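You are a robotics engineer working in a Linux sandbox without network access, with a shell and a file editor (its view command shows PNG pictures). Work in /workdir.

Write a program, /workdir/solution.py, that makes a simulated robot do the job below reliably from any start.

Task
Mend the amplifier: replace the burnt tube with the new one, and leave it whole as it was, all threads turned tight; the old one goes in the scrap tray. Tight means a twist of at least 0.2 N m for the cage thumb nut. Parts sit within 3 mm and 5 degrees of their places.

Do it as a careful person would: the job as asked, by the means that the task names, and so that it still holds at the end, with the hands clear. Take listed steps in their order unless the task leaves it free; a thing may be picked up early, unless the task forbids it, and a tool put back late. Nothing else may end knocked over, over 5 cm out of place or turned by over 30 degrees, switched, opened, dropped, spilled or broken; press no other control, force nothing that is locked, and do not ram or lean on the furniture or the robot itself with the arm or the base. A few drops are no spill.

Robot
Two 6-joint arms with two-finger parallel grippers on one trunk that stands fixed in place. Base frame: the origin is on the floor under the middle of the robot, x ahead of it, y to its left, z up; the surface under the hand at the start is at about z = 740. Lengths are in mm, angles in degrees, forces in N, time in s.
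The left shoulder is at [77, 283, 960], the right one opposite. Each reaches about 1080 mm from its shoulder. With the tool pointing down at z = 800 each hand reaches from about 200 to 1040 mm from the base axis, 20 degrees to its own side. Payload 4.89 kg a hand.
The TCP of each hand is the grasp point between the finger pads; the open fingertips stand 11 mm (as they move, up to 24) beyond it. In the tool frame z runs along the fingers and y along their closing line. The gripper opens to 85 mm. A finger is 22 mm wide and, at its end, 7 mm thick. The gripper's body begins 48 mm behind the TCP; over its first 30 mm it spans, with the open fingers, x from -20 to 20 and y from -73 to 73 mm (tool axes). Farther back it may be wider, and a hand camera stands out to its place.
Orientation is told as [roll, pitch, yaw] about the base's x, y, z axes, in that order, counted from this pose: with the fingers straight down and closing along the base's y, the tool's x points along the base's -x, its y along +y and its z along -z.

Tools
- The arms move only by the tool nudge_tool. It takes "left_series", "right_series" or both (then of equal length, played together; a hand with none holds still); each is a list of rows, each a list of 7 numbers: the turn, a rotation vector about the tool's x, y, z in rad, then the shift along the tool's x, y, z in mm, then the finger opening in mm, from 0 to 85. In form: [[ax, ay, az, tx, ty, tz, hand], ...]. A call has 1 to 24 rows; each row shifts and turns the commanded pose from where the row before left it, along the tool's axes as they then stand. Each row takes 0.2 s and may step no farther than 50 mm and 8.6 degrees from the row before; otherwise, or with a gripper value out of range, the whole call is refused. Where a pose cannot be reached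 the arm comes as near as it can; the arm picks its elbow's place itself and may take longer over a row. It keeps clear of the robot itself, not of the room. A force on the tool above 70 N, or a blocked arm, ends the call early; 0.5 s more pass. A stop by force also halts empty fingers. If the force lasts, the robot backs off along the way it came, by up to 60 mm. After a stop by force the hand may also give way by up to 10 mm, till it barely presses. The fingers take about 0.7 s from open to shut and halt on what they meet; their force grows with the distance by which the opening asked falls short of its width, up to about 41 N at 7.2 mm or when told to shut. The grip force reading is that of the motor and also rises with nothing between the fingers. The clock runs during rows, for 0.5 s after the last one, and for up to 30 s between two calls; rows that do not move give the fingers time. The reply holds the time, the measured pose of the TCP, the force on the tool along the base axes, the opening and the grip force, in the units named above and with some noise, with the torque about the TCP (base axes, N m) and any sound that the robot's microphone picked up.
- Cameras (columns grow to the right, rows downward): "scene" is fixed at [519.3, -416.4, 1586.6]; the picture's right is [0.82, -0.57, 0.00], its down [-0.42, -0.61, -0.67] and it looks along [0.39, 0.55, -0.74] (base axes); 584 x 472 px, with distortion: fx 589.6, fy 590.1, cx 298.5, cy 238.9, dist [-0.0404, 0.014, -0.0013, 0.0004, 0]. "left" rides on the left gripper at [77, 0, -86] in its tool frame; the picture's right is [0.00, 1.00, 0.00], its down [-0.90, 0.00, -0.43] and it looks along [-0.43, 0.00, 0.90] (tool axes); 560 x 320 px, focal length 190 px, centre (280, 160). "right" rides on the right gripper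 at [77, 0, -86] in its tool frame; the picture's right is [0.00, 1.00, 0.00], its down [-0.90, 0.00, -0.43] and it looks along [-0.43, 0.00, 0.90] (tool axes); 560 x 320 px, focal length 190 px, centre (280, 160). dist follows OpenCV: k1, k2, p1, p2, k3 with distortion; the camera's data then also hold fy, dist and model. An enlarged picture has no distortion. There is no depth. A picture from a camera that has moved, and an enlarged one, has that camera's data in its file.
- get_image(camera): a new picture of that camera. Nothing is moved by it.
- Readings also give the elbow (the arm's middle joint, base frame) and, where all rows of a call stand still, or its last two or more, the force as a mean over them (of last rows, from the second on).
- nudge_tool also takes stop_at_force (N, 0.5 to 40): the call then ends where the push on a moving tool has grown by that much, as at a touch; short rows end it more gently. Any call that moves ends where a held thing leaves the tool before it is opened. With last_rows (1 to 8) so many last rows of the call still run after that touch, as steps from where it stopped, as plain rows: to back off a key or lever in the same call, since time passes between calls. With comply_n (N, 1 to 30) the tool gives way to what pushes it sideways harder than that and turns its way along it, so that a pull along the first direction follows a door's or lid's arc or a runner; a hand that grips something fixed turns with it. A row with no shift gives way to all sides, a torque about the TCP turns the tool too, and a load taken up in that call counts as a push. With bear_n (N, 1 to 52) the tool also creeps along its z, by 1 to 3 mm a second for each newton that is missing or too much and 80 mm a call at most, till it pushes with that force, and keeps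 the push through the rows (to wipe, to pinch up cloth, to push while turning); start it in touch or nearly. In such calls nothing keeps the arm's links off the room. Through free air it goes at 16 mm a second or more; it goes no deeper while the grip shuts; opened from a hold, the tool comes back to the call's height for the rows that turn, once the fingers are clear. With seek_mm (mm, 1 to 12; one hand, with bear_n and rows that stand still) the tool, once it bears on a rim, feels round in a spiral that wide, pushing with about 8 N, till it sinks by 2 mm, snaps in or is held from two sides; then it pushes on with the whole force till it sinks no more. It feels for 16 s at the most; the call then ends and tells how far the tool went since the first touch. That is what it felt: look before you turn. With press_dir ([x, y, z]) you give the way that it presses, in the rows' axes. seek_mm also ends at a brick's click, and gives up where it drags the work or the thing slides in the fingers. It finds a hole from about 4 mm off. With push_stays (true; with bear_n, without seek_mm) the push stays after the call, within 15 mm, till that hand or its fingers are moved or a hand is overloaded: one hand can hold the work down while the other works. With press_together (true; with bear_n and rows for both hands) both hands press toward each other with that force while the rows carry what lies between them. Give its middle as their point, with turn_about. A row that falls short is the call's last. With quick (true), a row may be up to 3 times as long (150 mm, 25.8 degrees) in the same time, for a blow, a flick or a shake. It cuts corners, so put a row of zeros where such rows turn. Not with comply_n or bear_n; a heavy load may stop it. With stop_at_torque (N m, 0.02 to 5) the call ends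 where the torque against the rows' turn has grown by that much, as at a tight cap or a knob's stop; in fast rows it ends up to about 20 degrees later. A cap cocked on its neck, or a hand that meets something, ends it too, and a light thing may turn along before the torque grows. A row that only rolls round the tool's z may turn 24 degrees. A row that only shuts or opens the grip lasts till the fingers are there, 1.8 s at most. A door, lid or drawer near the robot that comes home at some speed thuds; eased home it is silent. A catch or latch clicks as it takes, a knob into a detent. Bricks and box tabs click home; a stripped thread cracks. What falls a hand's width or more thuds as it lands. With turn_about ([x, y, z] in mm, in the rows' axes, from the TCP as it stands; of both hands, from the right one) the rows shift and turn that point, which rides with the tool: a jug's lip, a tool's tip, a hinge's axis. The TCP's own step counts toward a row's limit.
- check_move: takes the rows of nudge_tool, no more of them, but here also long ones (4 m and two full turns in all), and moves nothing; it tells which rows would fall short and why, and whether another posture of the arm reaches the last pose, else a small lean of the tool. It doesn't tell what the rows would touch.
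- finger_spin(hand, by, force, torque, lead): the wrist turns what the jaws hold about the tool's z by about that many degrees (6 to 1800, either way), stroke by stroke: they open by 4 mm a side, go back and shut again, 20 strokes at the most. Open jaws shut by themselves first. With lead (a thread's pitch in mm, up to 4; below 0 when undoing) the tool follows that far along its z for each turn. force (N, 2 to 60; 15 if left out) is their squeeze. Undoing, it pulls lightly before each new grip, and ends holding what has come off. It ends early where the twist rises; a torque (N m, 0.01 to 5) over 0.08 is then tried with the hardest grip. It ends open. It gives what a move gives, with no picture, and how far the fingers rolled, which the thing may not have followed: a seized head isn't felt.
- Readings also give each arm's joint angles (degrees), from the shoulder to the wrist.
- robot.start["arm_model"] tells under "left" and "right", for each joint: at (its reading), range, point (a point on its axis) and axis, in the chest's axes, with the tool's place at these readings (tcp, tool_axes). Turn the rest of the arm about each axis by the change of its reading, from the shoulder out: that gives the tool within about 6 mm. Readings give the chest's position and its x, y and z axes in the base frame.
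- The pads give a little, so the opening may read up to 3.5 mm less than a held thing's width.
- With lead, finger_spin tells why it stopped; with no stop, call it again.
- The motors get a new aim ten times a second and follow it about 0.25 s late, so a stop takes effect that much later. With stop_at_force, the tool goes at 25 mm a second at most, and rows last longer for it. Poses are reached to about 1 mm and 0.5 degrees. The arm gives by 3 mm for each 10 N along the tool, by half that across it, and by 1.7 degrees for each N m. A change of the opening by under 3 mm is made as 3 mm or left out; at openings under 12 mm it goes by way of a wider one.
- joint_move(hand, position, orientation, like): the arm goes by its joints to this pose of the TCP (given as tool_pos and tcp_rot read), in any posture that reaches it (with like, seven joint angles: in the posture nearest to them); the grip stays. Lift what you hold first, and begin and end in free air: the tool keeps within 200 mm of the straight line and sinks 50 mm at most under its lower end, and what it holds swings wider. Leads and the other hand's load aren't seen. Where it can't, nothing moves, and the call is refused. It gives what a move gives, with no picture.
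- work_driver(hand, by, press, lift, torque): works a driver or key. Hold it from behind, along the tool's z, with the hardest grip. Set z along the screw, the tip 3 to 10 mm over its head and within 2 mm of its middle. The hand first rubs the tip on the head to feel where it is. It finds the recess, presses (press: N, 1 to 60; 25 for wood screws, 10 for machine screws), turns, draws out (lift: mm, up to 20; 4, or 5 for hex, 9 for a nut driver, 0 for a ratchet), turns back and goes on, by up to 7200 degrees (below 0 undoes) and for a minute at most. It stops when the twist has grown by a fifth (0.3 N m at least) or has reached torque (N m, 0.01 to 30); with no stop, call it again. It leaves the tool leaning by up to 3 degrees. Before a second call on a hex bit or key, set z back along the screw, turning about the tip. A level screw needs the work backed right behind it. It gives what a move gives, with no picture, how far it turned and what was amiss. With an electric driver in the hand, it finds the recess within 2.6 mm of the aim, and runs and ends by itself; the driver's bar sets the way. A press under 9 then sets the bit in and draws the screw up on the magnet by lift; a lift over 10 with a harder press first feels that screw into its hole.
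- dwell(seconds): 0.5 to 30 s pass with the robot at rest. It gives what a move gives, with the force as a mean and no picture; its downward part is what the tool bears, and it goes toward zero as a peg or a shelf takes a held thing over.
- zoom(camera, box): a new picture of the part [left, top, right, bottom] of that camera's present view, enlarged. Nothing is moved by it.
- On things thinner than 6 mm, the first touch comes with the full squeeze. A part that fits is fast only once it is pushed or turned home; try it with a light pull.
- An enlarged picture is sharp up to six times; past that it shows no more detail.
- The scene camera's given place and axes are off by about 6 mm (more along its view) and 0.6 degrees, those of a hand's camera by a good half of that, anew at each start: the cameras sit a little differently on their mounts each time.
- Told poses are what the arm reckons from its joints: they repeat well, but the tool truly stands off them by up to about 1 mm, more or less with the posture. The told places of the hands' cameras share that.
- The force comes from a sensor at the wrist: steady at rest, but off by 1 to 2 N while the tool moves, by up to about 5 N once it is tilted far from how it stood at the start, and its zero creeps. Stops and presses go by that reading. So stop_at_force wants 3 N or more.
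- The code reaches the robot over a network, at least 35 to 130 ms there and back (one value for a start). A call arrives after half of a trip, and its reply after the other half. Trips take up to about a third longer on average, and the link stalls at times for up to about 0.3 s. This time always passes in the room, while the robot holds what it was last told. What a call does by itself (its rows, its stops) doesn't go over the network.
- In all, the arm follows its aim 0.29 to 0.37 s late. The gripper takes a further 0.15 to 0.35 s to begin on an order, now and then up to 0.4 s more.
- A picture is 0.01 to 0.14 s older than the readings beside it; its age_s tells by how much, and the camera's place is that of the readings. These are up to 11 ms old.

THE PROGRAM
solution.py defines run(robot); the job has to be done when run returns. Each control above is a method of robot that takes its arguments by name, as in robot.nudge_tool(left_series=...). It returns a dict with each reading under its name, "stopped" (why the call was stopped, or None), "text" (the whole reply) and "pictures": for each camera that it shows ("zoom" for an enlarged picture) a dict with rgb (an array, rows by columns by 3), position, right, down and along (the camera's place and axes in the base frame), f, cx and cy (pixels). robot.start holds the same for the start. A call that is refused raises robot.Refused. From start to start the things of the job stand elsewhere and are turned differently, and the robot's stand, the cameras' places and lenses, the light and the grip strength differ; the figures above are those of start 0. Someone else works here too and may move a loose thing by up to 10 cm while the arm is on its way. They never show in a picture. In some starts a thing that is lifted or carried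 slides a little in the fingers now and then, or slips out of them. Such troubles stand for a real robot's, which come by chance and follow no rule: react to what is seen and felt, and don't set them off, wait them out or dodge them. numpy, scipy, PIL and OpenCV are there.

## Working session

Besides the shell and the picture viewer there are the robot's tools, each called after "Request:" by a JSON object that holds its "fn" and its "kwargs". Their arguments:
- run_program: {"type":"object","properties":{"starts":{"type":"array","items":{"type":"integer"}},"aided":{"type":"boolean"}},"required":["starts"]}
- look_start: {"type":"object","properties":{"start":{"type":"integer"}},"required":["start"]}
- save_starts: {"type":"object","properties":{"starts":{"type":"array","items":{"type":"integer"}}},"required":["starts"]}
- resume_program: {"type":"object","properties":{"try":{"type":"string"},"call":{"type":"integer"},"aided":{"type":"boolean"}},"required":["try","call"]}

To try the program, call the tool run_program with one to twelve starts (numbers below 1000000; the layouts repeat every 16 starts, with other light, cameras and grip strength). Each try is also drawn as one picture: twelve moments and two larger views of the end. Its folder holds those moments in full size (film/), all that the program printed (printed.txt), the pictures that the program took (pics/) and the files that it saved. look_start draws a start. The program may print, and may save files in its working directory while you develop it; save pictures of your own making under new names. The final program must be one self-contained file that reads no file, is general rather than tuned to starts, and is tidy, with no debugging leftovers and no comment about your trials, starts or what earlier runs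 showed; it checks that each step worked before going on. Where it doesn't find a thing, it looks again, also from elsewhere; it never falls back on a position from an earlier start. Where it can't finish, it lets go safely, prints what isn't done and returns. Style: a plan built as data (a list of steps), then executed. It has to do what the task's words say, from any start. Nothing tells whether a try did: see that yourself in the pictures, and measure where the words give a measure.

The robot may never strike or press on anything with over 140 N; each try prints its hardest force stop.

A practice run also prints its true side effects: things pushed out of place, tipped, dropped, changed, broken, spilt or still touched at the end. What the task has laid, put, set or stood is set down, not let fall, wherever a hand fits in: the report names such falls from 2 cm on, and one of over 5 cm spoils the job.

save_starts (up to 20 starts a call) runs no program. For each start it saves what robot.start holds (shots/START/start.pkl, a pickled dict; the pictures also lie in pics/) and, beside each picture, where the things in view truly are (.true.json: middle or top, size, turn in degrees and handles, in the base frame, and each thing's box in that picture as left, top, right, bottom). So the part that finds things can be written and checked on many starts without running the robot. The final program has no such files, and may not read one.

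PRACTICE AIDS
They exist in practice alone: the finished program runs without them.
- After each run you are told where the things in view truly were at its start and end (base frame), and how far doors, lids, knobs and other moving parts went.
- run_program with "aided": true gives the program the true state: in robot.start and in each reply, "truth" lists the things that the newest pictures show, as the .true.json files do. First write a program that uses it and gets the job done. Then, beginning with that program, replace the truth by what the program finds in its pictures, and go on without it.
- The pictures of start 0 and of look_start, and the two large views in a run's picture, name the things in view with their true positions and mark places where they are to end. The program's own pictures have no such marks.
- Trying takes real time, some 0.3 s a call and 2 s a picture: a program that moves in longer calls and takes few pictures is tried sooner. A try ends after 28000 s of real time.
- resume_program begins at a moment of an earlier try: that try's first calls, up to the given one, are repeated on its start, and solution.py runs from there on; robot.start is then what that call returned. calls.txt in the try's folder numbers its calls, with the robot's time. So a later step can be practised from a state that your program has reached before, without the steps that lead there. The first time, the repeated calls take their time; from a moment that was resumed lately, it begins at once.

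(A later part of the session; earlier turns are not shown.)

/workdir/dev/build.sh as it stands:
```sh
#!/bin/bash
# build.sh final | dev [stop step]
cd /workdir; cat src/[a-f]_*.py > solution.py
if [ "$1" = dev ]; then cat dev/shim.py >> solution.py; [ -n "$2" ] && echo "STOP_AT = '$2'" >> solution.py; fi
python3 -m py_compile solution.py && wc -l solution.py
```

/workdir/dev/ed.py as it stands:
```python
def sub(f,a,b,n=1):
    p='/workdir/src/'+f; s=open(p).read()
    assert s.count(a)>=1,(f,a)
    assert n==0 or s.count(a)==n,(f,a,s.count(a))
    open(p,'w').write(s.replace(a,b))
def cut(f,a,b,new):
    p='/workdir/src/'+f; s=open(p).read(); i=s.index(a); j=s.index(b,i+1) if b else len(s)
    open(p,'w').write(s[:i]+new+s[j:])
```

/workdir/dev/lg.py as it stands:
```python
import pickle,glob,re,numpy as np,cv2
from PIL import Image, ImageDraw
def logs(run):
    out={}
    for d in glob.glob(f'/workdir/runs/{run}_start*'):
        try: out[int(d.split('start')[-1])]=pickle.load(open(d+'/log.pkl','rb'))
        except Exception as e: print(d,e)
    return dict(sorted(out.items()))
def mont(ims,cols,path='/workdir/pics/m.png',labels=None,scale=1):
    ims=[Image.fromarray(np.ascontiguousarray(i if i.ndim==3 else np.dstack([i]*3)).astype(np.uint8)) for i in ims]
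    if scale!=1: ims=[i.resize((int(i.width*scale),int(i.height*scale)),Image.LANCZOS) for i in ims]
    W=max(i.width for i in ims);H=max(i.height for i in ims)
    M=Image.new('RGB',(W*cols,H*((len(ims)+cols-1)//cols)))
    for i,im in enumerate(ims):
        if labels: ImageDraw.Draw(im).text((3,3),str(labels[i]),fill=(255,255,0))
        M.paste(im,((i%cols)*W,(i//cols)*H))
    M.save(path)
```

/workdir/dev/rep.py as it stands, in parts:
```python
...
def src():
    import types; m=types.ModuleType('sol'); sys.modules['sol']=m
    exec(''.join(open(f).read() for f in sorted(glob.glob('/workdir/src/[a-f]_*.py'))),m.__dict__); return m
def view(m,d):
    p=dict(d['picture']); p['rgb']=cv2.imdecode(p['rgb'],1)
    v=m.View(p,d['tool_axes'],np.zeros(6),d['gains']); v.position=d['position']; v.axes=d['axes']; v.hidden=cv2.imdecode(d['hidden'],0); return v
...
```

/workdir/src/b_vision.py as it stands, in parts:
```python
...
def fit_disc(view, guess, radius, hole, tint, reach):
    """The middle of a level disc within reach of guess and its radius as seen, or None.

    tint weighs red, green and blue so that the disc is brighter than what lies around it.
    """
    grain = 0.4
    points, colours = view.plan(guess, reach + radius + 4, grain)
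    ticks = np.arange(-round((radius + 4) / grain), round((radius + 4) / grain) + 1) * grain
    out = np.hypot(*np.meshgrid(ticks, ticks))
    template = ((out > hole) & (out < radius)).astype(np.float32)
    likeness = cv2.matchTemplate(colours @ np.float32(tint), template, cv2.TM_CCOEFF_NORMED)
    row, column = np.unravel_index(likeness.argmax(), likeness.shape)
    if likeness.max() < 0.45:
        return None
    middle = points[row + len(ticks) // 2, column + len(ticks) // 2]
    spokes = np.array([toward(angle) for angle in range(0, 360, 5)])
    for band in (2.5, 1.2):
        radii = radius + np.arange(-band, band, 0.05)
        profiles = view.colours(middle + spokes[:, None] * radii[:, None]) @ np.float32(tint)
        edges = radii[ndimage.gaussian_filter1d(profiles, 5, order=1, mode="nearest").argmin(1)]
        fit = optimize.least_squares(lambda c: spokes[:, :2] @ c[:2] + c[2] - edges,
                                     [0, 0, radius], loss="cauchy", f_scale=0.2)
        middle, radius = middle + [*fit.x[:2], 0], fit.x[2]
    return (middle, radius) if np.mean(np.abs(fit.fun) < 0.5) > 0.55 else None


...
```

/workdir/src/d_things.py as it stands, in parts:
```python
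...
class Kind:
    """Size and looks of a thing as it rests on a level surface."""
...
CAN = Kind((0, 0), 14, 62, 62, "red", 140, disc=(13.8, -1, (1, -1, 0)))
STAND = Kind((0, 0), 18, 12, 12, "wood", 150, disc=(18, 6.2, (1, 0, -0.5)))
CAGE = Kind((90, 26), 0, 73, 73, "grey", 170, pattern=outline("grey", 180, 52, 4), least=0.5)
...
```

Request:
{"fn": "run_program", "kwargs": {"starts": [0,3,9,12], "aided": true}}

```text
start 0: the program ran to its end; ended at 236 s after 149 calls; force stops 0; side effects: none; picture: runs/014_start0/film.png
truly, at the start (base frame, mm): black tube cage middle [870.0, 140.0, 836.0], turned -90.0 degrees; new tube middle [857.0, -137.0, 762.0], turned -41.0 degrees; red screening can middle [870.0, 140.0, 833.0], turned -90.0 degrees; cage thumb nut middle [870.0, 214.0, 879.0], turned -90.0 degrees; cage thumb nut middle [870.0, 66.0, 879.0], turned -90.0 degrees; amp scrap top [960.0, -150.0, 755.0], turned -90.0 degrees
truly, at the end (base frame, mm): black tube cage middle [870.0, 140.0, 836.0], turned -90.0 degrees; new tube middle [857.0, -137.0, 762.0], turned -41.0 degrees; red screening can middle [870.0, 140.0, 833.0], turned -90.0 degrees; cage thumb nut middle [870.0, 214.0, 879.0], turned -90.0 degrees; cage thumb nut middle [870.0, 66.0, 879.0], turned -90.0 degrees; amp scrap top [960.0, -150.0, 755.0], turned -90.0 degrees
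find the tray and the new tube: the stand does not show clearly
find the tray and the new tube: the stand is not to be seen
find the tray and the new tube: the stand does not show clearly
find the tray and the new tube: the stand does not show clearly
Not done: find the tray and the new tube; undo the left nut; undo the right nut; take off the cage; take off the screening can; pull the burnt tube; lay the burnt tube in the scrap tray; fetch the new tube; plug in the new tube; put on the screening can; put on the cage; tighten the left nut; tighten the right nut; withdraw the hands

start 3: the program ran to its end; ended at 199 s after 129 calls; force stops 0; side effects: none; picture: runs/014_start3/film.png
truly, at the start (base frame, mm): black tube cage middle [870.0, 190.0, 836.0], turned -90.0 degrees; new tube middle [829.0, 29.0, 762.0], turned -16.0 degrees; red screening can middle [870.0, 190.0, 833.0], turned -90.0 degrees; cage thumb nut middle [870.0, 264.0, 879.0], turned -90.0 degrees; cage thumb nut middle [870.0, 116.0, 879.0], turned -90.0 degrees; amp scrap top [960.0, -100.0, 755.0], turned -90.0 degrees; scrap tray middle [960.0, -100.0, 765.0], turned -90.0 degrees
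truly, at the end (base frame, mm): black tube cage middle [870.0, 190.0, 836.0], turned -90.0 degrees; new tube middle [829.0, 29.0, 762.0], turned -16.0 degrees; red screening can middle [870.0, 190.0, 833.0], turned -90.0 degrees; cage thumb nut middle [870.0, 264.0, 879.0], turned -90.0 degrees; cage thumb nut middle [870.0, 116.0, 879.0], turned -90.0 degrees; amp scrap top [960.0, -100.0, 755.0], turned -90.0 degrees; amplifier chassis middle [895.0, 190.0, 818.0], turned -90.0 degrees
find the tray and the new tube: the stand does not show clearly
find the tray and the new tube: the stand does not show clearly
find the tray and the new tube: the stand does not show clearly
find the tray and the new tube: the stand is not to be seen
Not done: find the tray and the new tube; undo the left nut; undo the right nut; take off the cage; take off the screening can; pull the burnt tube; lay the burnt tube in the scrap tray; fetch the new tube; plug in the new tube; put on the screening can; put on the cage; tighten the left nut; tighten the right nut; withdraw the hands

start 9: the program ran to its end; ended at 82 s after 51 calls; force stops 0; side effects: none; picture: runs/014_start9/film.png
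truly, at the start (base frame, mm): black tube cage middle [870.0, 140.0, 836.0], turned -90.0 degrees; new tube middle [849.0, -121.0, 762.0], turned -64.0 degrees; red screening can middle [870.0, 140.0, 833.0], turned -90.0 degrees; cage thumb nut middle [870.0, 214.0, 879.0], turned -90.0 degrees; cage thumb nut middle [870.0, 66.0, 879.0], turned -90.0 degrees; amp scrap top [932.0, -85.0, 755.0], turned -84.0 degrees; amplifier chassis middle [895.0, 140.0, 818.0], turned -90.0 degrees; scrap tray middle [932.0, -85.0, 765.0], turned -84.0 degrees
truly, at the end (base frame, mm): black tube cage middle [870.0, 140.0, 836.0], turned -90.0 degrees; new tube middle [849.0, -121.0, 762.0], turned -64.0 degrees; red screening can middle [870.0, 140.0, 833.0], turned -90.0 degrees; cage thumb nut middle [870.0, 214.0, 879.0], turned -90.0 degrees; cage thumb nut middle [870.0, 66.0, 879.0], turned -90.0 degrees; amp scrap top [932.0, -85.0, 755.0], turned -84.0 degrees; scrap tray middle [932.0, -85.0, 765.0], turned -84.0 degrees; amplifier chassis middle [895.0, 140.0, 818.0], turned -90.0 degrees; amplifier repair board middle [940.0, 140.0, 751.0], turned -90.0 degrees; teal t-shirt middle [1192.0, -248.0, 784.0], its own corners (two of the hem, then the upper outer ends) [[1098.0, -256.0, 743.0], [1202.0, -230.0, 742.0], [1111.0, -377.0, 752.0], [1123.0, -188.0, 741.0]], the middle of its top edge [1302.0, -280.0, 745.0], 12% lying open; tube amplifier leaflet middle [1200.0, 119.0, 873.0], turned -90.0 degrees
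stopped before undo the left nut

start 12: the program ran to its end; ended at 178 s after 109 calls; force stops 0; side effects: none; picture: runs/014_start12/film.png
truly, at the start (base frame, mm): black tube cage middle [870.0, 140.0, 836.0], turned -90.0 degrees; new tube middle [744.0, -60.0, 751.0], turned -11.0 degrees; red screening can middle [870.0, 140.0, 833.0], turned -90.0 degrees; cage thumb nut middle [870.0, 214.0, 879.0], turned -90.0 degrees; cage thumb nut middle [870.0, 66.0, 879.0], turned -90.0 degrees; amp scrap top [933.0, -105.0, 755.0], turned 82.0 degrees
truly, at the end (base frame, mm): black tube cage middle [870.0, 140.0, 836.0], turned -90.0 degrees; new tube middle [744.0, -60.0, 751.0], turned -11.0 degrees; red screening can middle [870.0, 140.0, 833.0], turned -90.0 degrees; cage thumb nut middle [870.0, 214.0, 879.0], turned -90.0 degrees; cage thumb nut middle [870.0, 66.0, 879.0], turned -90.0 degrees; amp scrap top [933.0, -105.0, 755.0], turned 82.0 degrees
find the tray and the new tube: the stand does not show clearly
find the tray and the new tube: the stand does not show clearly
find the tray and the new tube: the stand is not to be seen
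find the tray and the new tube: the stand does not show clearly
Not done: find the tray and the new tube; undo the left nut; undo the right nut; take off the cage; take off the screening can; pull the burnt tube; lay the burnt tube in the scrap tray; fetch the new tube; plug in the new tube; put on the screening can; put on the cage; tighten the left nut; tighten the right nut; withdraw the hands
```

```bash
cd /workdir; python3 dev/rep.py 014 0 0 56| grep -v '^[0-9]' | cut -c1-170; python3 dev/rep.py 014 9 28 | grep -v '^[0-9]'| cut -c1-200;  for s in 3 12; do python3 dev/rep.py 014 $s | grep cal; done; cat > dev/t.py <<'EOF'
import sys; sys.path.insert(0,'/workdir/dev')
from rep import *
m=src(); L=logs('014')
ims=[];lab=[]
for s in (0,9):
    E=[e for e in L[s] if e['t']=='measure' and e['name'] in('stand','tray','new tube')][:10]
    for e in E: ims.append(view(m,e['view']).picture['rgb']); lab.append((s,e['n'],e['out'] is not None))
mont(ims,5,labels=lab,scale=0.6)
EOF
python3 dev/t.py
```

```text
== measure the amplifier 0
   spots brass [array([872., 217.]), array([868.,  68.]), array([858.,  -0.]), array([944., 420.])]
   measure nut [871.5 217.  886. ] -> [array([873.1 , 216.79, 886.  ]), np.float64(12.44)] ok None
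   measure nut [868.5  68.5 886. ] -> [array([873.36,  67.86, 886.  ]), np.float64(12.99)] ok None
   measure left nut [873.1 216.8 886. ] -> [array([873.14, 217.09, 886.  ]), np.float64(13.26)] ok ([870.0, 214.0, 879.0], -90.0, 0)
   measure left nut [873.1 216.8 886. ] -> [array([874.48, 213.33, 886.  ]), np.float64(12.78)] ok ([870.0, 214.0, 879.0], -90.0, 0)
   measure left nut [873.1 216.8 886. ] -> [array([871.72, 209.77, 886.  ]), np.float64(12.63)] ok ([870.0, 214.0, 879.0], -90.0, 0)
   measure right nut [873.4  67.9 886. ] -> [array([874.29,  65.41, 886.  ]), np.float64(12.79)] ok ([870.0, 66.0, 879.0], -90.0, 0)
   measure right nut [873.4  67.9 886. ] -> [array([870.29,  69.54, 886.  ]), np.float64(12.43)] ok ([870.0, 66.0, 879.0], -90.0, 0)
   measure right nut [873.4  67.9 886. ] -> [array([866.65,  66.82, 886.  ]), np.float64(12.55)] ok ([870.0, 66.0, 879.0], -90.0, 0)
   measure left nut [873.1 216.8 886. ] -> [array([866.56, 211.54, 886.  ]), np.float64(12.56)] ok ([870.0, 214.0, 879.0], -90.0, 0)
   measure left nut [873.1 216.8 886. ] -> [array([866.39, 213.36, 886.  ]), np.float64(12.63)] ok ([870.0, 214.0, 879.0], -90.0, 0)
   measure left nut [873.1 216.8 886. ] -> [array([869.19, 217.23, 886.  ]), np.float64(12.63)] ok ([870.0, 214.0, 879.0], -90.0, 0)
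   cal left [ 1.72 -3.21  1.06  0.11  0.    0.07] [[870.24, 213.41, 885.49], [870.2, 65.27, 885.49]] 9
== find the tray and the new tube 34.1
   spots wood [array([856., -61.]), array([ 972., -310.]), array([ 928., -258.]), array([1080., -166.])]
   measure stand [856.2 -61.2 762.5] -> None NONE None
   measure stand [ 919.2 -151.2  762.5] -> None NONE None
   spots wood [array([856., -66.]), array([ 928., -147.]), array([ 829., -264.]), array([778., 149.])]
   measure stand [855.7 -65.7 762.5] -> None NONE None
   measure stand [ 927.7 -146.7  762.5] -> None NONE None
   measure stand [ 861.7 -145.2  762.5] -> None NONE None
   spots wood [array([857., -55.]), array([782., -64.]), array([ 915., -403.]), array([ 921., -142.])]
   measure stand [856.7 -54.7 762.5] -> None NONE None
   measure stand [ 921.2 -141.7  762.5] -> None NONE None
   spots wood [array([857., -66.]), array([ 782., -107.]), array([ 921., -155.]), array([614., 124.])]
   measure stand [856.7 -66.2 762.5] -> [array([853.46, -59.92, 762.49]), np.float64(19.21)] ok None
   measure stand [853.5 -59.9 762.5] -> None NONE None
   measure stand [853.5 -59.9 762.5] -> None NONE None
   measure stand [853.5 -59.9 762.5] -> [array([851.85, -62.79, 762.49]), np.float64(19.54)] ok None
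   measure stand [858.6 -59.4 762.4] -> [array([854.32, -59.23, 762.44]), np.float64(19.84)] ok None
   measure stand [854.3 -59.2 762.4] -> [array([854.62, -59.29, 762.44]), np.float64(19.81)] ok None
   measure stand [854.3 -59.2 762.4] -> [array([853.28, -60.16, 762.44]), np.float64(19.79)] ok None
   measure stand [854.3 -59.2 762.4] -> [array([853.42, -59.56, 762.44]), np.float64(19.7)] ok None
   measure stand [854.3 -59.2 762.4] -> [array([853.58, -58.96, 762.44]), np.float64(19.81)] ok None
   measure stand [854.3 -59.2 762.4] -> [array([854.42, -59.59, 762.44]), np.float64(19.83)] ok None
   measure stand [854.3 -59.2 762.4] -> [array([854.8 , -58.64, 762.44]), np.float64(19.88)] ok None
   measure stand [854.3 -59.2 762.4] -> [array([854.88, -58.81, 762.44]), np.float64(19.83)] ok None
   cal right [-0.21 -0.44 -1.46 -0.03 -0.01  0.2 ] [[854.25, -59.74, 762.72]] 7
   spots yellow [array([936., -84.])]
   measure tray [935.6 -84.3 778.4] -> [array([931.6 , -85.12, 778.44]), np.float64(-84.5), np.float64(0.86)] ok ([932.0, -85.0, 755.0], -84.0, None)
   spots grey [array([ 845., -122.])]
   measure new tube [ 844.6 -122.4  761.4] -> [array([ 849.37, -119.68,  761.44]), np.float64(-152.0), np.float64(0.94)] ok ([849.0, -121.0, 762.0], -64.0, 90)
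== undo the left nut 81.7
   cal left [-6.15 -2.19  3.77  0.2  -0.16 -0.41] [[870.37, 263.52, 885.53], [870.16, 115.59, 885.53]] 9
   cal left [ 2.93  2.33  3.45 -0.19 -0.3  -0.06] [[869.96, 213.25, 885.83], [869.94, 65.21, 885.83]] 9
```

View /workdir/pics/m.png

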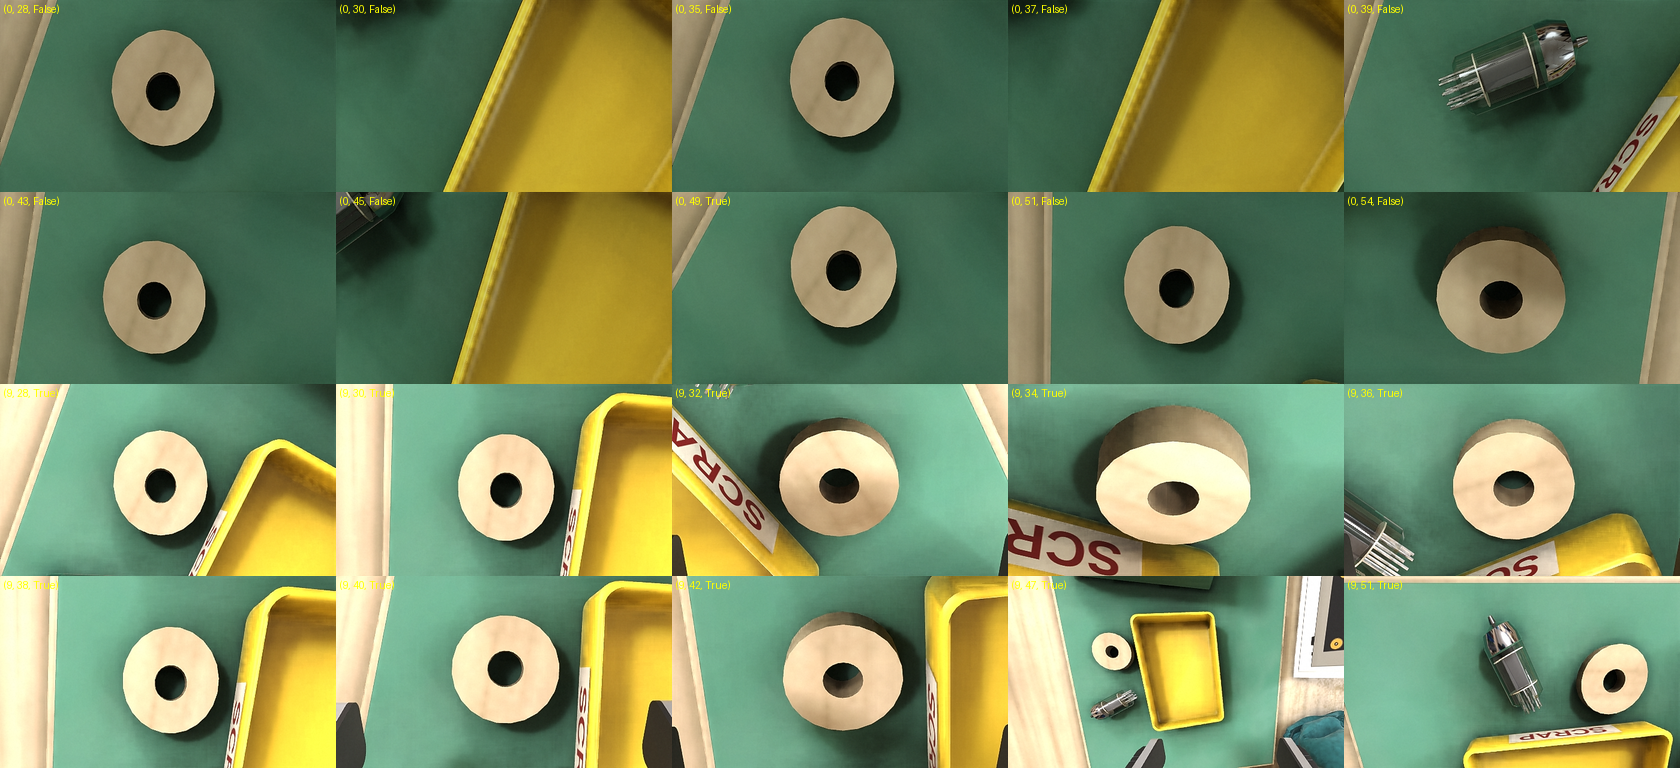

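```bash
cd /workdir; python3 - <<'EOF'
import sys; sys.path.insert(0,'/workdir/dev')
from ed import *
sub('d_things.py','STAND = Kind((0, 0), 18, 12, 12, "wood", 150, disc=(18, 6.2,','STAND = Kind((0, 0), 20, 12, 12, "wood", 150, disc=(19.8, 6.5,')
sub('b_vision.py','for band in (2.5, 1.2):','for band in (3.0, 1.2):')
EOF
dev/build.sh dev
```

```text
1190 solution.py
```

Request:
{"fn": "run_program", "kwargs": {"starts": [0,4,5,7], "aided": true}}

```text
start 0: the program ran to its end; ended at 326 s after 140 calls; force stops 0; side effects: none; picture: runs/015_start0/film.png
truly, at the start (base frame, mm): black tube cage middle [870.0, 140.0, 836.0], turned -90.0 degrees; new tube middle [857.0, -137.0, 762.0], turned -41.0 degrees; red screening can middle [870.0, 140.0, 833.0], turned -90.0 degrees; cage thumb nut middle [870.0, 214.0, 879.0], turned -90.0 degrees; cage thumb nut middle [870.0, 66.0, 879.0], turned -90.0 degrees; amp scrap top [960.0, -150.0, 755.0], turned -90.0 degrees
truly, at the end (base frame, mm): black tube cage middle [875.0, 149.0, 849.0], turned -90.0 degrees; new tube middle [858.0, -138.0, 762.0], turned -41.0 degrees; red screening can middle [870.0, 140.0, 833.0], turned -91.0 degrees; cage thumb nut middle [846.0, 339.0, 757.0], turned 98.0 degrees; cage thumb nut middle [844.0, 429.0, 757.0], turned 40.0 degrees; amp scrap top [960.0, -150.0, 755.0], turned -90.0 degrees
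take off the cage: the cage has slipped from the fingers
take off the screening can: the left hand did not get through
take off the screening can: the fingers met something on the way to the can
take off the screening can: the left hand did not get through
take off the screening can: the left hand did not get through
Not done: take off the screening can; pull the burnt tube; lay the burnt tube in the scrap tray; fetch the new tube; plug in the new tube; put on the screening can; put on the cage; tighten the left nut; tighten the right nut; withdraw the hands

start 4: the program ran to its end; ended at 916 s after 386 calls; force stops 0; side effects: none; picture: runs/015_start4/film.png
truly, at the start (base frame, mm): black tube cage middle [870.0, 140.0, 836.0], turned -90.0 degrees; new tube middle [808.0, -19.0, 762.0], turned 80.0 degrees; red screening can middle [870.0, 140.0, 833.0], turned -90.0 degrees; cage thumb nut middle [870.0, 214.0, 879.0], turned -90.0 degrees; cage thumb nut middle [870.0, 66.0, 879.0], turned -90.0 degrees; amp scrap top [951.0, -81.0, 755.0], turned -75.0 degrees
truly, at the end (base frame, mm): black tube cage middle [870.0, 140.0, 836.0], turned -90.0 degrees; red screening can middle [870.0, 140.0, 833.0], turned -89.0 degrees; cage thumb nut middle [870.0, 214.0, 879.0], turned -157.0 degrees; cage thumb nut middle [870.0, 66.0, 879.0], turned -153.0 degrees; burnt tube middle [953.0, -80.0, 766.0], turned -165.0 degrees; amp scrap top [951.0, -81.0, 755.0], turned -75.0 degrees
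undo the right nut: the right nut has slipped from the fingers
tighten the right nut: the right nut has slipped from the fingers
The amplifier is mended.

start 5: the program ran to its end; ended at 794 s after 345 calls; force stops 0; side effects: none; picture: runs/015_start5/film.png
truly, at the start (base frame, mm): black tube cage middle [870.0, 140.0, 836.0], turned -90.0 degrees; new tube middle [881.0, -18.0, 762.0], turned 11.0 degrees; red screening can middle [870.0, 140.0, 833.0], turned -90.0 degrees; cage thumb nut middle [870.0, 214.0, 879.0], turned -90.0 degrees; cage thumb nut middle [870.0, 66.0, 879.0], turned -90.0 degrees; amp scrap top [960.0, -150.0, 755.0], turned -90.0 degrees
truly, at the end (base frame, mm): black tube cage middle [869.0, 140.0, 836.0], turned -90.0 degrees; new tube middle [870.0, 140.0, 829.0], turned 164.0 degrees; red screening can middle [870.0, 140.0, 833.0], turned -90.0 degrees; cage thumb nut middle [870.0, 214.0, 879.0], turned -103.0 degrees; cage thumb nut middle [870.0, 66.0, 879.0], turned -106.0 degrees; burnt tube middle [961.0, -148.0, 766.0], turned -180.0 degrees; amp scrap top [960.0, -150.0, 755.0], turned -90.0 degrees
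The amplifier is mended.

start 7: the program ran to its end; ended at 847 s after 396 calls; force stops 0; side effects: none; picture: runs/015_start7/film.png
truly, at the start (base frame, mm): black tube cage middle [870.0, 140.0, 836.0], turned -90.0 degrees; new tube middle [783.0, -3.0, 751.0], turned -92.0 degrees; red screening can middle [870.0, 140.0, 833.0], turned -90.0 degrees; cage thumb nut middle [870.0, 214.0, 879.0], turned -90.0 degrees; cage thumb nut middle [870.0, 66.0, 879.0], turned -90.0 degrees; amp scrap top [960.0, -150.0, 755.0], turned -90.0 degrees
truly, at the end (base frame, mm): black tube cage middle [869.0, 139.0, 836.0], turned -90.0 degrees; new tube middle [869.0, 140.0, 829.0], turned 165.0 degrees; red screening can middle [869.0, 140.0, 833.0], turned -90.0 degrees; cage thumb nut middle [869.0, 214.0, 879.0], turned -103.0 degrees; cage thumb nut middle [869.0, 66.0, 879.0], turned -125.0 degrees; burnt tube middle [962.0, -150.0, 766.0], turned 0.0 degrees; amp scrap top [961.0, -150.0, 755.0], turned -90.0 degrees
The amplifier is mended.
```

```bash
cd /workdir; python3 dev/rep.py 015 5 50 | cut -c1-175 | sed 's/np.float64//g; s/array//g; s/stopped in row//; s/the force on the tool/F/; s/(left hand)//' | awk '/== undo the right/{skip=1} /== take off the cage/{skip=0} !skip' | head -150
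```

```text
   spots grey [([882., -24.]), ([1059.,  -85.]), ([1059.,    8.]), ([1059.,  -15.])]
51 85.7 r [19] [881.8, -101.6, 827.5] [-0.2, 0.1, -89.9] F [-0.3, -0.8, 0.2] T 0.02 w 85.2  
   measure new tube [882.3 -23.8 761.8] -> [([881.4 , -15.95, 761.85]), (-79.0), (1.0)] ok ([881.0, -18.0, 762.0], 11.0, 90)
53 87.7 r [3] [880.4, -93.5, 827.6] [-0.2, 0.1, -89.9] F [0.1, -0.4, -0.3] T 0.0 w 85.2  
   measure new tube [881.4 -16.  761.8] -> [([881.4 , -16.55, 761.85]), (-79.0), (0.99)] ok ([881.0, -18.0, 762.0], 11.0, 90)
== undo the left nut 87.7
55 93.3 r [21] [519.3, -350.7, 981.3] [0.1, 0.1, 0.0] F [0.0, 0.1, -0.2] T 0.01 w 85.2  
56 98.6 l [23] [869.6, 214.5, 936.5] [0.3, -0.1, -154.8] F [0.1, 0.0, 0.4] T 0.0 w 36.0  
57 99.7 l [2] [869.6, 214.6, 936.7] [0.3, -0.1, -154.8] F [0.0, -0.5, 0.4] T 0.0 w 36.0  
58 100.8 l [2] [869.8, 214.7, 935.6] [-0.4, 0.1, -155.3] F [0.2, 0.6, 0.1] T 0.0 w 36.0  
59 102.0 l [2] [869.8, 214.8, 935.6] [0.3, -0.1, -154.8] F [0.5, 0.2, 0.4] T 0.0 w 36.0  
60 104.5 l [9, 5] [869.8, 215.0, 899.6] [0.3, -0.1, -154.8] F [0.7, 0.1, 1.1] T 0.01 w 36.0  
61 105.8 l [1] [870.0, 214.7, 899.7] [0.3, -0.1, -154.9] F [1.8, -1.4, 1.2] T -0.13 w 24.5  
62 109.1 l [13] [869.9, 214.2, 900.3] [0.0, 0.0, 145.3] F [3.5, -2.0, 3.1] T -0.03 w 24.5  
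63 114.9 l [16] [869.6, 214.3, 900.0] [0.3, -0.2, -155.0] F [2.0, -2.6, 0.3] T -0.01 w 25.7  
64 118.2 l [13] [869.7, 214.5, 901.0] [0.1, -0.1, 145.4] F [0.3, -0.3, 3.4] T 0.0 w 25.7  
65 123.5 l [16] [869.7, 214.4, 901.4] [0.0, -0.1, -155.0] F [0.7, -1.4, 0.1] T 0.0 w 25.7  
66 126.8 l [13] [869.8, 214.3, 902.1] [0.0, 0.0, 145.4] F [0.6, 0.1, 2.5] T -0.02 w 25.7  
67 132.2 l [16] [869.5, 214.0, 901.6] [0.0, 0.1, -154.8] F [1.4, -2.3, 0.1] T 0.0 w 24.0  
68 135.5 l [13] [869.6, 214.6, 902.4] [0.1, 0.0, 145.5] F [0.3, -0.9, 3.1] T -0.04 w 24.0  
69 140.5 l [16] [870.0, 214.3, 902.3] [0.0, -0.1, -154.7] F [1.4, -2.1, 1.0] T -0.01 w 25.7  
70 144.1 l [13] [870.0, 214.2, 903.2] [-0.1, 0.0, 145.4] F [0.5, 0.2, 2.5] T -0.02 w 25.7  
71 149.8 l [16] [869.8, 214.3, 903.7] [0.3, -0.1, -155.0] F [1.2, -2.1, 0.6] T -0.01 w 25.7  
72 153.1 l [13] [869.8, 214.4, 904.3] [0.1, -0.1, 145.5] F [0.1, 0.0, 2.6] T -0.02 w 25.7  
73 158.0 l [16] [869.9, 214.4, 903.9] [0.0, -0.2, -154.7] F [1.4, -0.4, 0.6] T -0.01 w 24.0  
74 161.3 l [13] [869.8, 214.3, 904.7] [0.0, 0.0, 145.4] F [-0.3, 0.3, 3.7] T -0.03 w 24.0  
75 166.4 l [16] [869.8, 214.5, 904.6] [0.3, 0.0, -154.9] F [0.0, -1.2, 0.6] T -0.01 w 25.7  
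76 169.7 l [13] [870.1, 214.7, 904.8] [0.0, 0.0, 145.5] F [0.2, -0.2, 0.7] T -0.01 w 25.7  
77 171.0 l [3] [870.2, 214.6, 908.4] [0.0, 0.0, 145.3] F [0.5, 0.3, -0.4] T -0.01 w 25.7  
78 172.5 l [4] [869.9, 214.7, 921.0] [0.0, 0.0, 145.3] F [0.4, -0.1, -0.4] T -0.01 w 25.7  
79 173.7 l [2] [869.9, 214.9, 941.3] [0.0, 0.0, 145.3] F [0.4, 0.0, -0.1] T 0.01 w 25.7  
80 176.6 l [11] [844.3, 340.3, 803.5] [-0.1, -0.1, 90.3] F [0.9, 0.2, 0.1] T 0.0 w 25.7  
81 179.1 l [9, 4.0] [844.2, 340.5, 776.8] [-0.1, -0.1, 90.3] F [0.9, 0.2, 2.0] T 0.01 w 25.7  9 : F changed  
82 180.4 l [1] [844.2, 340.5, 776.8] [-0.1, -0.1, 90.3] F [0.9, 0.5, 0.7] T 0.0 w 38.4  
83 181.9 l [4] [844.1, 340.2, 816.9] [-0.1, -0.1, 90.3] F [1.0, 0.0, 0.1] T 0.0 w 38.4  
== take off the cage 276.7
114 280.5 l [15] [869.8, 141.0, 903.1] [0.1, -0.1, 89.9] F [-0.1, -0.4, 0.8] T 0.01 w 68.0  
115 281.6 l [2] [869.7, 140.9, 903.0] [0.1, -0.1, 89.9] F [-0.1, -0.4, 0.9] T 0.01 w 68.0  
116 282.7 l [2] [869.8, 141.2, 904.1] [-0.3, 0.2, 89.9] F [-0.4, -0.1, 0.8] T -0.01 w 68.0  
117 283.8 l [2] [869.8, 141.2, 903.4] [0.1, -0.1, 89.9] F [0.5, -0.1, 0.7] T 0.01 w 68.0  
118 286.3 l [9, 5] [869.7, 141.0, 867.8] [0.1, -0.1, 89.9] F [-0.2, 0.6, 0.6] T 0.0 w 68.0  
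119 288.4 l [1] [869.7, 140.9, 868.0] [0.1, -0.1, 90.1] F [0.0, 0.1, 1.0] T 0.0 w 52.0  
120 290.2 l [5, 15] [869.2, 140.4, 887.0] [0.1, -0.1, 90.1] F [-0.1, -0.8, -1.4] T 0.0 w 52.0  
121 291.9 l [5] [869.4, 140.8, 972.0] [0.1, -0.1, 90.1] F [0.3, -0.3, -1.3] T -0.01 w 52.0  
122 295.8 l [16] [708.5, 370.2, 834.4] [0.1, -0.1, 90.1] F [0.7, 0.1, -1.3] T 0.01 w 52.0  
123 298.3 l [9, 4.0] [708.3, 371.0, 807.7] [0.1, -0.1, 90.1] F [0.1, 0.4, -0.9] T 0.02 w 52.0  9 : F changed  
124 299.6 l [1] [708.3, 371.0, 807.9] [0.1, -0.1, 90.1] F [-0.1, 0.1, 1.0] T 0.01 w 64.4  
125 301.1 l [4] [708.6, 370.9, 848.0] [0.1, -0.1, 90.1] F [0.4, 0.3, 0.6] T 0.01 w 64.4  
== take off the screening can 301.1
126 304.9 l [15] [869.8, 140.1, 895.3] [0.1, -0.1, 90.1] F [-0.4, -0.1, 0.4] T 0.0 w 42.3  
127 306.1 l [2] [869.8, 140.2, 895.2] [0.1, -0.1, 90.1] F [-0.2, -0.1, 0.7] T 0.01 w 42.3  
128 307.2 l [2] [869.8, 140.2, 895.2] [0.1, -0.1, 90.1] F [-0.2, 0.2, 0.4] T 0.0 w 42.3  
129 308.3 l [2] [869.3, 140.8, 896.4] [0.1, -0.1, 90.1] F [-0.6, 0.0, 0.6] T 0.0 w 42.3  
130 310.8 l [9, 5] [869.4, 141.0, 860.1] [0.1, -0.1, 90.1] F [0.3, -0.5, 0.6] T 0.03 w 42.3  
131 312.9 l [1] [869.8, 140.9, 860.3] [-0.1, 0.1, 90.1] F [0.8, -0.2, 1.3] T -0.01 w 28.1  
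132 316.1 l [12] [869.8, 141.0, 892.0] [-0.2, 0.2, 90.1] F [-0.4, -0.5, 0.4] T -0.01 w 28.1  heard: pop
133 317.6 l [4] [869.7, 141.1, 963.2] [-0.2, 0.2, 90.1] F [0.8, -0.2, 1.0] T 0.0 w 28.1  
134 321.1 l [14] [920.2, 386.1, 835.5] [-0.2, 0.2, 90.1] F [-0.1, -0.1, 0.8] T 0.0 w 28.1  
135 323.6 l [9, 4.0] [919.9, 386.6, 809.9] [-0.2, 0.1, 90.1] F [-0.4, 0.3, 2.2] T 0.02 w 28.1  9 : F changed  
136 324.9 l [1] [919.9, 386.6, 809.9] [-0.2, 0.1, 90.1] F [-0.2, 0.4, 1.3] T 0.02 w 40.0  
137 326.4 l [4] [919.8, 386.3, 849.9] [0.0, -0.2, 90.1] F [-0.1, 0.0, 0.3] T 0.0 w 40.0  
== pull the burnt tube 326.4
138 330.6 l [17] [828.4, 140.3, 864.0] [0.0, -44.8, 0.0] F [-1.1, 0.2, 2.7] T 0.02 w 29.2  
139 331.7 l [2] [828.5, 140.4, 864.0] [0.0, -44.7, 0.0] F [-0.5, 0.4, 2.8] T 0.0 w 29.2  
140 332.8 l [2] [829.2, 141.3, 864.1] [0.6, -45.1, -0.4] F [-0.7, 0.3, 2.9] T 0.03 w 29.2  
141 333.9 l [2] [828.6, 140.5, 864.1] [-0.4, -45.1, 0.3] F [-0.9, 0.4, 2.6] T 0.03 w 29.2  
142 336.5 l [9, 5] [854.7, 140.1, 839.2] [-0.4, -45.1, 0.3] F [-0.8, 1.0, 3.0] T -0.03 w 29.2  
143 337.8 l [1] [854.9, 140.2, 839.1] [-0.3, -45.1, 0.4] F [-1.4, 2.2, 3.1] T 0.03 w 21.6  
144 340.9 l [12] [854.3, 140.4, 871.4] [-0.4, -45.1, 0.3] F [-0.8, 0.1, 2.0] T 0.03 w 21.6  heard: pop
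145 342.7 l [5] [854.5, 140.3, 947.6] [-0.4, -45.1, 0.3] F [-0.8, 0.7, 2.5] T -0.02 w 21.6  
146 347.4 l [20] [659.6, 10.8, 792.6] [-0.1, 45.2, 90.2] F [1.9, 1.5, 0.0] T -0.17 w 21.6  
147 349.8 l [9, 4.0] [659.4, 10.4, 766.3] [-0.2, 45.2, 90.1] F [1.7, 1.6, -0.1] T -0.14 w 21.6  9 : F changed  
148 351.1 l [1] [659.4, 10.4, 766.3] [-0.2, 45.2, 90.1] F [1.6, 1.7, -0.3] T -0.13 w 29.9  
149 352.6 l [4] [659.3, 10.8, 806.1] [-0.2, 45.2, 90.1] F [2.2, 2.1, -1.0] T -0.19 w 29.9  
== lay the burnt tube in the scrap tray 352.6
150 357.4 l [20] [560.4, 400.2, 980.3] [0.2, 0.0, -0.1] F [0.1, 0.1, 0.8] T 0.02 w 85.2  
151 362.7 r [22] [980.8, -207.0, 881.9] [12.1, 11.7, -87.7] F [0.4, 0.3, -0.5] T -0.01 w 85.2  
   measure tray [ 960.7 -149.7  778.8] -> [([ 959.93, -149.71,  778.85]), (-90.0), (0.89)] ok ([960.0, -150.0, 755.0], -90.0, None)
153 367.2 r [17] [661.9, -76.3, 816.6] [-0.1, 0.1, -87.5] F [0.7, 0.1, -0.3] T 0.01 w 85.2  
   measure burnt tube [6.598e+02 6.000e-01 7.508e+02] -> [([6.5796e+02, 6.5000e-01, 7.5085e+02]), (91.5), (0.94)] ok ([657.0, 0.0, 751.0], 0.0, 90)
155 369.8 r [6] [656.4, 0.7, 805.3] [-0.1, 0.1, -88.6] F [-0.2, -1.9, -0.5] T 0.0 w 29.6  
156 370.9 r [2] [656.4, 0.7, 805.2] [-0.1, 0.1, -88.6] F [-0.1, -1.6, -0.7] T 0.01 w 29.6  
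157 372.0 r [2] [657.9, 0.8, 804.4] [-0.1, 0.1, -88.6] F [-0.6, -0.9, -0.2] T 0.0 w 29.6  
158 373.1 r [2] [657.9, 0.8, 804.4] [-0.1, 0.1, -88.6] F [-0.7, -1.0, -0.3] T 0.0 w 29.6  
159 375.6 r [9, 5] [658.0, 0.9, 768.1] [-0.1, 0.0, -88.6] F [0.2, 0.0, -0.2] T 0.01 w 29.6  
160 376.9 r [1] [658.1, 0.9, 768.2] [-0.1, 0.0, -88.1] F [-0.2, -0.2, 0.4] T 0.03 w 20.7  
161 378.1 r [2] [658.0, 0.7, 782.5] [-0.1, 0.1, -88.1] F [-0.6, -0.2, -0.5] T -0.02 w 20.7  
162 383.8 r [24] [957.7, -149.0, 825.0] [-8.3, 0.1, 90.1] F [0.5, 0.5, 0.0] T -0.01 w 20.7  
163 384.9 r [2] [958.0, -149.1, 809.6] [-8.2, 0.1, 90.2] F [-0.3, -0.4, 0.2] T 0.01 w 20.7  
164 387.4 r [9, 4.0] [958.2, -148.4, 782.9] [-8.2, 0.1, 90.2] F [-0.5, -0.7, 1.0] T 0.03 w 20.7  9 (right hand): F changed 
165 388.7 r [1] [958.2, -148.4, 782.9] [-8.2, 0.1, 90.2] F [-0.8, -0.6, 0.7] T 0.03 w 30.4  
166 390.2 r [4] [958.1, -148.7, 827.2] [-8.2, 0.1, 90.2] F [-0.4, -0.1, 0.8] T -0.01 w 30.4  
== fetch the new tube 390.2
167 396.0 r [24] [884.7, -96.2, 826.2] [-0.3, -0.1, -82.8] F [-0.6, 0.0, -0.4] T -0.01 w 85.2  
168 397.3 r [3] [881.5, -93.7, 825.6] [-0.1, 0.2, -90.0] F [-0.8, 0.2, -0.4] T -0.01 w 85.2  
   measure new tube [881.4 -16.6 761.8] -> [([882.6 , -16.25, 761.85]), (-79.0), (0.97)] ok ([882.0, -18.0, 762.0], 11.0, 90)
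170 400.1 r [6] [886.6, -35.7, 815.4] [0.1, 19.9, -79.0] F [-1.3, 0.0, -0.9] T -0.08 w 30.4  
171 401.2 r [2] [886.6, -35.8, 815.4] [0.1, 19.9, -79.0] F [-1.2, 0.2, -0.9] T -0.08 w 30.4  
172 402.3 r [2] [885.6, -35.2, 815.4] [-0.3, 20.2, -79.1] F [-0.5, -0.3, -0.9] T -0.04 w 30.4  
173 403.4 r [2] [886.9, -35.0, 814.3] [0.1, 19.9, -79.0] F [-0.5, 0.2, -0.9] T -0.06 w 30.4  
174 406.1 r [10, 5] [884.8, -23.0, 781.3] [0.1, 19.9, -79.0] F [-1.0, 0.0, -1.2] T -0.05 w 30.4  
175 407.7 r [1] [884.8, -23.1, 781.4] [0.1, 19.9, -79.0] F [-0.7, 0.4, -1.1] T -0.02 w 20.7  
176 409.3 r [4] [884.2, -22.6, 843.7] [0.1, 19.9, -79.0] F [-0.4, 0.1, -1.9] T -0.04 w 20.7  
177 414.8 r [24] [660.3, 7.7, 795.9] [0.0, 20.0, 89.9] F [-0.2, -0.9, -0.6] T 0.03 w 20.7  
178 415.7 r [1] [660.3, 7.9, 795.7] [0.0, 20.0, 89.9] F [-0.3, -0.9, -0.5] T 0.03 w 20.7  
179 418.1 r [9, 4.0] [660.5, 7.9, 771.4] [0.0, 20.0, 89.9] F [0.1, -0.1, 0.8] T 0.01 w 20.7  9 (right hand): F changed 
180 419.4 r [1] [660.5, 7.9, 771.4] [0.0, 20.0, 89.9] F [0.5, -0.1, 0.2] T 0.0 w 29.6  
181 420.9 r [4] [660.2, 7.8, 811.6] [0.0, 20.0, 89.9] F [0.2, -0.2, -0.8] T 0.0 w 29.6  
== plug in the new tube 420.9
182 425.4 r [19] [519.4, -350.4, 979.6] [0.1, -0.3, 0.2] F [0.3, 0.2, 0.7] T 0.0 w 85.2  
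183 430.0 l [19] [659.0, 34.3, 790.3] [0.0, 24.8, 89.8] F [1.2, 2.0, 0.5] T -0.06 w 85.2  
   measure new tube [6.598e+02 6.000e-01 7.508e+02] -> [([638.16, -21.25, 750.85]), (-109.5), (0.01)] NONE ([634.0, -74.0, 751.0], 173.0, 90)
185 434.5 l [15] [666.7, 1.0, 938.0] [0.2, -0.1, 0.0] F [0.0, 0.6, 0.8] T 0.0 w 85.2  
   spots grey [([634., -59.]), ([526., 206.]), ([ 804., -229.])]
187 438.4 l [15] [633.5, -25.7, 790.2] [0.2, 24.8, 89.9] F [1.8, 0.9, 0.1] T -0.1 w 85.2  
   measure new tube [634.3 -59.4 750.8] -> [([633.36, -75.85, 750.85]), (83.0), (0.91)] ok ([634.0, -74.0, 751.0], 173.0, 90)
189 440.4 l [3] [632.9, -42.3, 790.1] [0.2, 24.8, 89.9] F [1.0, 1.6, 0.1] T -0.05 w 85.2  
   measure new tube [633.4 -75.9 750.8] -> [([633.66, -74.95, 750.85]), (83.0), (0.95)] ok ([634.0, -74.0, 751.0], 173.0, 90)
191 442.8 l [5] [637.2, -38.9, 791.3] [0.2, 45.0, 83.2] F [1.8, 1.3, -0.9] T -0.14 w 33.7  
192 443.9 l [2] [637.1, -39.0, 791.2] [0.2, 44.9, 83.2] F [1.9, 1.6, -0.5] T -0.15 w 33.7  
193 445.0 l [2] [638.7, -38.9, 791.2] [0.2, 44.9, 83.2] F [1.5, 1.6, -0.1] T -0.1 w 33.7  
194 446.2 l [2] [637.9, -39.5, 791.1] [-0.4, 45.2, 82.7] F [1.7, 2.3, -0.3] T -0.13 w 33.7  
195 448.7 l [9, 5] [634.6, -64.3, 766.2] [-0.3, 45.2, 82.8] F [1.8, 1.8, -0.4] T -0.13 w 33.7  
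196 450.1 l [1] [634.7, -64.3, 766.3] [-0.4, 45.2, 82.8] F [1.5, 1.6, 0.5] T -0.12 w 20.7  
197 451.2 l [2] [634.6, -64.4, 780.0] [-0.3, 45.2, 82.8] F [2.1, 1.7, -0.6] T -0.18 w 20.7  
198 456.3 l [22] [854.1, 140.2, 857.7] [-0.2, -45.3, 0.0] F [-1.0, 0.4, 3.0] T 0.03 w 20.7  
199 457.4 l [2] [854.2, 140.2, 857.5] [-0.2, -45.3, 0.0] F [-0.8, 0.5, 3.2] T 0.01 w 20.7  
200 458.6 l [2] [854.2, 140.1, 857.6] [0.2, -44.9, -0.3] F [-1.2, 0.6, 2.6] T 0.0 w 20.7  
201 459.7 l [2] [854.2, 141.4, 856.4] [0.2, -44.9, 0.2] F [-0.9, -0.1, 2.7] T 0.07 w 20.7  
202 461.7 l [6, 4.0] [854.9, 140.4, 840.1] [0.2, -44.9, 0.2] F [-0.8, 0.2, 3.2] T 0.02 w 20.7  6 : F changed  
203 463.0 l [3] [854.9, 140.4, 839.9] [0.2, -45.2, 0.3] F [-1.1, 0.1, 8.0] T 0.05 w 20.7  
204 464.4 l [3] [854.9, 140.2, 839.7] [0.1, -45.5, 0.3] F [-1.6, 0.8, 13.0] T 0.0 w 20.7  
205 465.7 l [3] [854.8, 140.2, 839.6] [-0.2, -45.8, 0.6] F [-2.0, 0.7, 17.8] T 0.05 w 20.7  
206 467.0 l [3] [854.4, 140.1, 839.5] [-0.2, -46.1, 0.6] F [-2.5, 0.8, 21.8] T 0.07 w 20.7  
207 468.3 l [3] [854.2, 140.5, 838.6] [-0.3, -46.0, 0.5] F [-3.8, -0.6, 25.7] T 0.08 w 20.7  heard: snap
208 469.4 l [2] [854.4, 140.5, 838.8] [-0.2, -45.5, 0.5] F [-2.6, -2.0, 5.7] T 0.06 w 20.7  
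209 470.7 l [1] [854.5, 140.9, 838.1] [-0.4, -44.8, 0.6] F [-1.2, 0.7, 2.4] T -0.01 w 29.6  
== put on the screening can 470.7
210 472.5 l [5] [854.7, 140.5, 915.2] [-0.4, -44.8, 0.6] F [-0.6, 0.6, 2.8] T -0.02 w 29.6  
211 476.5 l [16] [919.4, 463.5, 865.5] [-0.3, 0.3, 90.0] F [0.5, -0.2, 0.7] T 0.0 w 84.8  
   measure can [919.5 385.8 812.8] -> [([920.12, 386.46, 812.85]), (13.95)] ok ([920.0, 386.0, 782.0], -90.0, 0)
213 478.7 l [6] [920.2, 387.0, 843.1] [-0.3, 0.3, 89.9] F [0.3, 0.1, 1.1] T -0.01 w 42.0  
214 479.9 l [2] [920.2, 387.0, 843.2] [-0.3, 0.3, 89.9] F [0.1, 0.0, 1.0] T 0.0 w 42.0  
215 481.0 l [2] [919.8, 386.9, 844.3] [0.1, 0.0, 89.9] F [0.0, 0.2, 0.7] T -0.01 w 42.0  
216 482.1 l [2] [919.9, 386.9, 844.3] [0.1, 0.0, 89.9] F [-0.1, 0.2, 0.9] T 0.0 w 42.0  
217 484.6 l [9, 5] [920.3, 386.2, 809.0] [0.1, 0.0, 89.9] F [-0.6, -0.2, 1.1] T 0.0 w 42.0  
218 486.7 l [1] [920.4, 386.2, 809.0] [0.1, 0.0, 89.9] F [-0.2, 0.2, 1.0] T 0.01 w 28.1  
219 487.9 l [2] [920.4, 386.6, 822.9] [0.1, 0.0, 89.9] F [0.4, -0.2, 0.4] T 0.0 w 28.1  
220 491.8 l [16] [870.7, 140.0, 925.6] [0.1, 0.0, 90.0] F [0.4, 0.2, 0.9] T 0.01 w 28.1  
221 492.9 l [2] [870.6, 139.9, 925.7] [0.1, 0.0, 90.0] F [0.5, 0.3, 1.0] T 0.0 w 28.1  
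```

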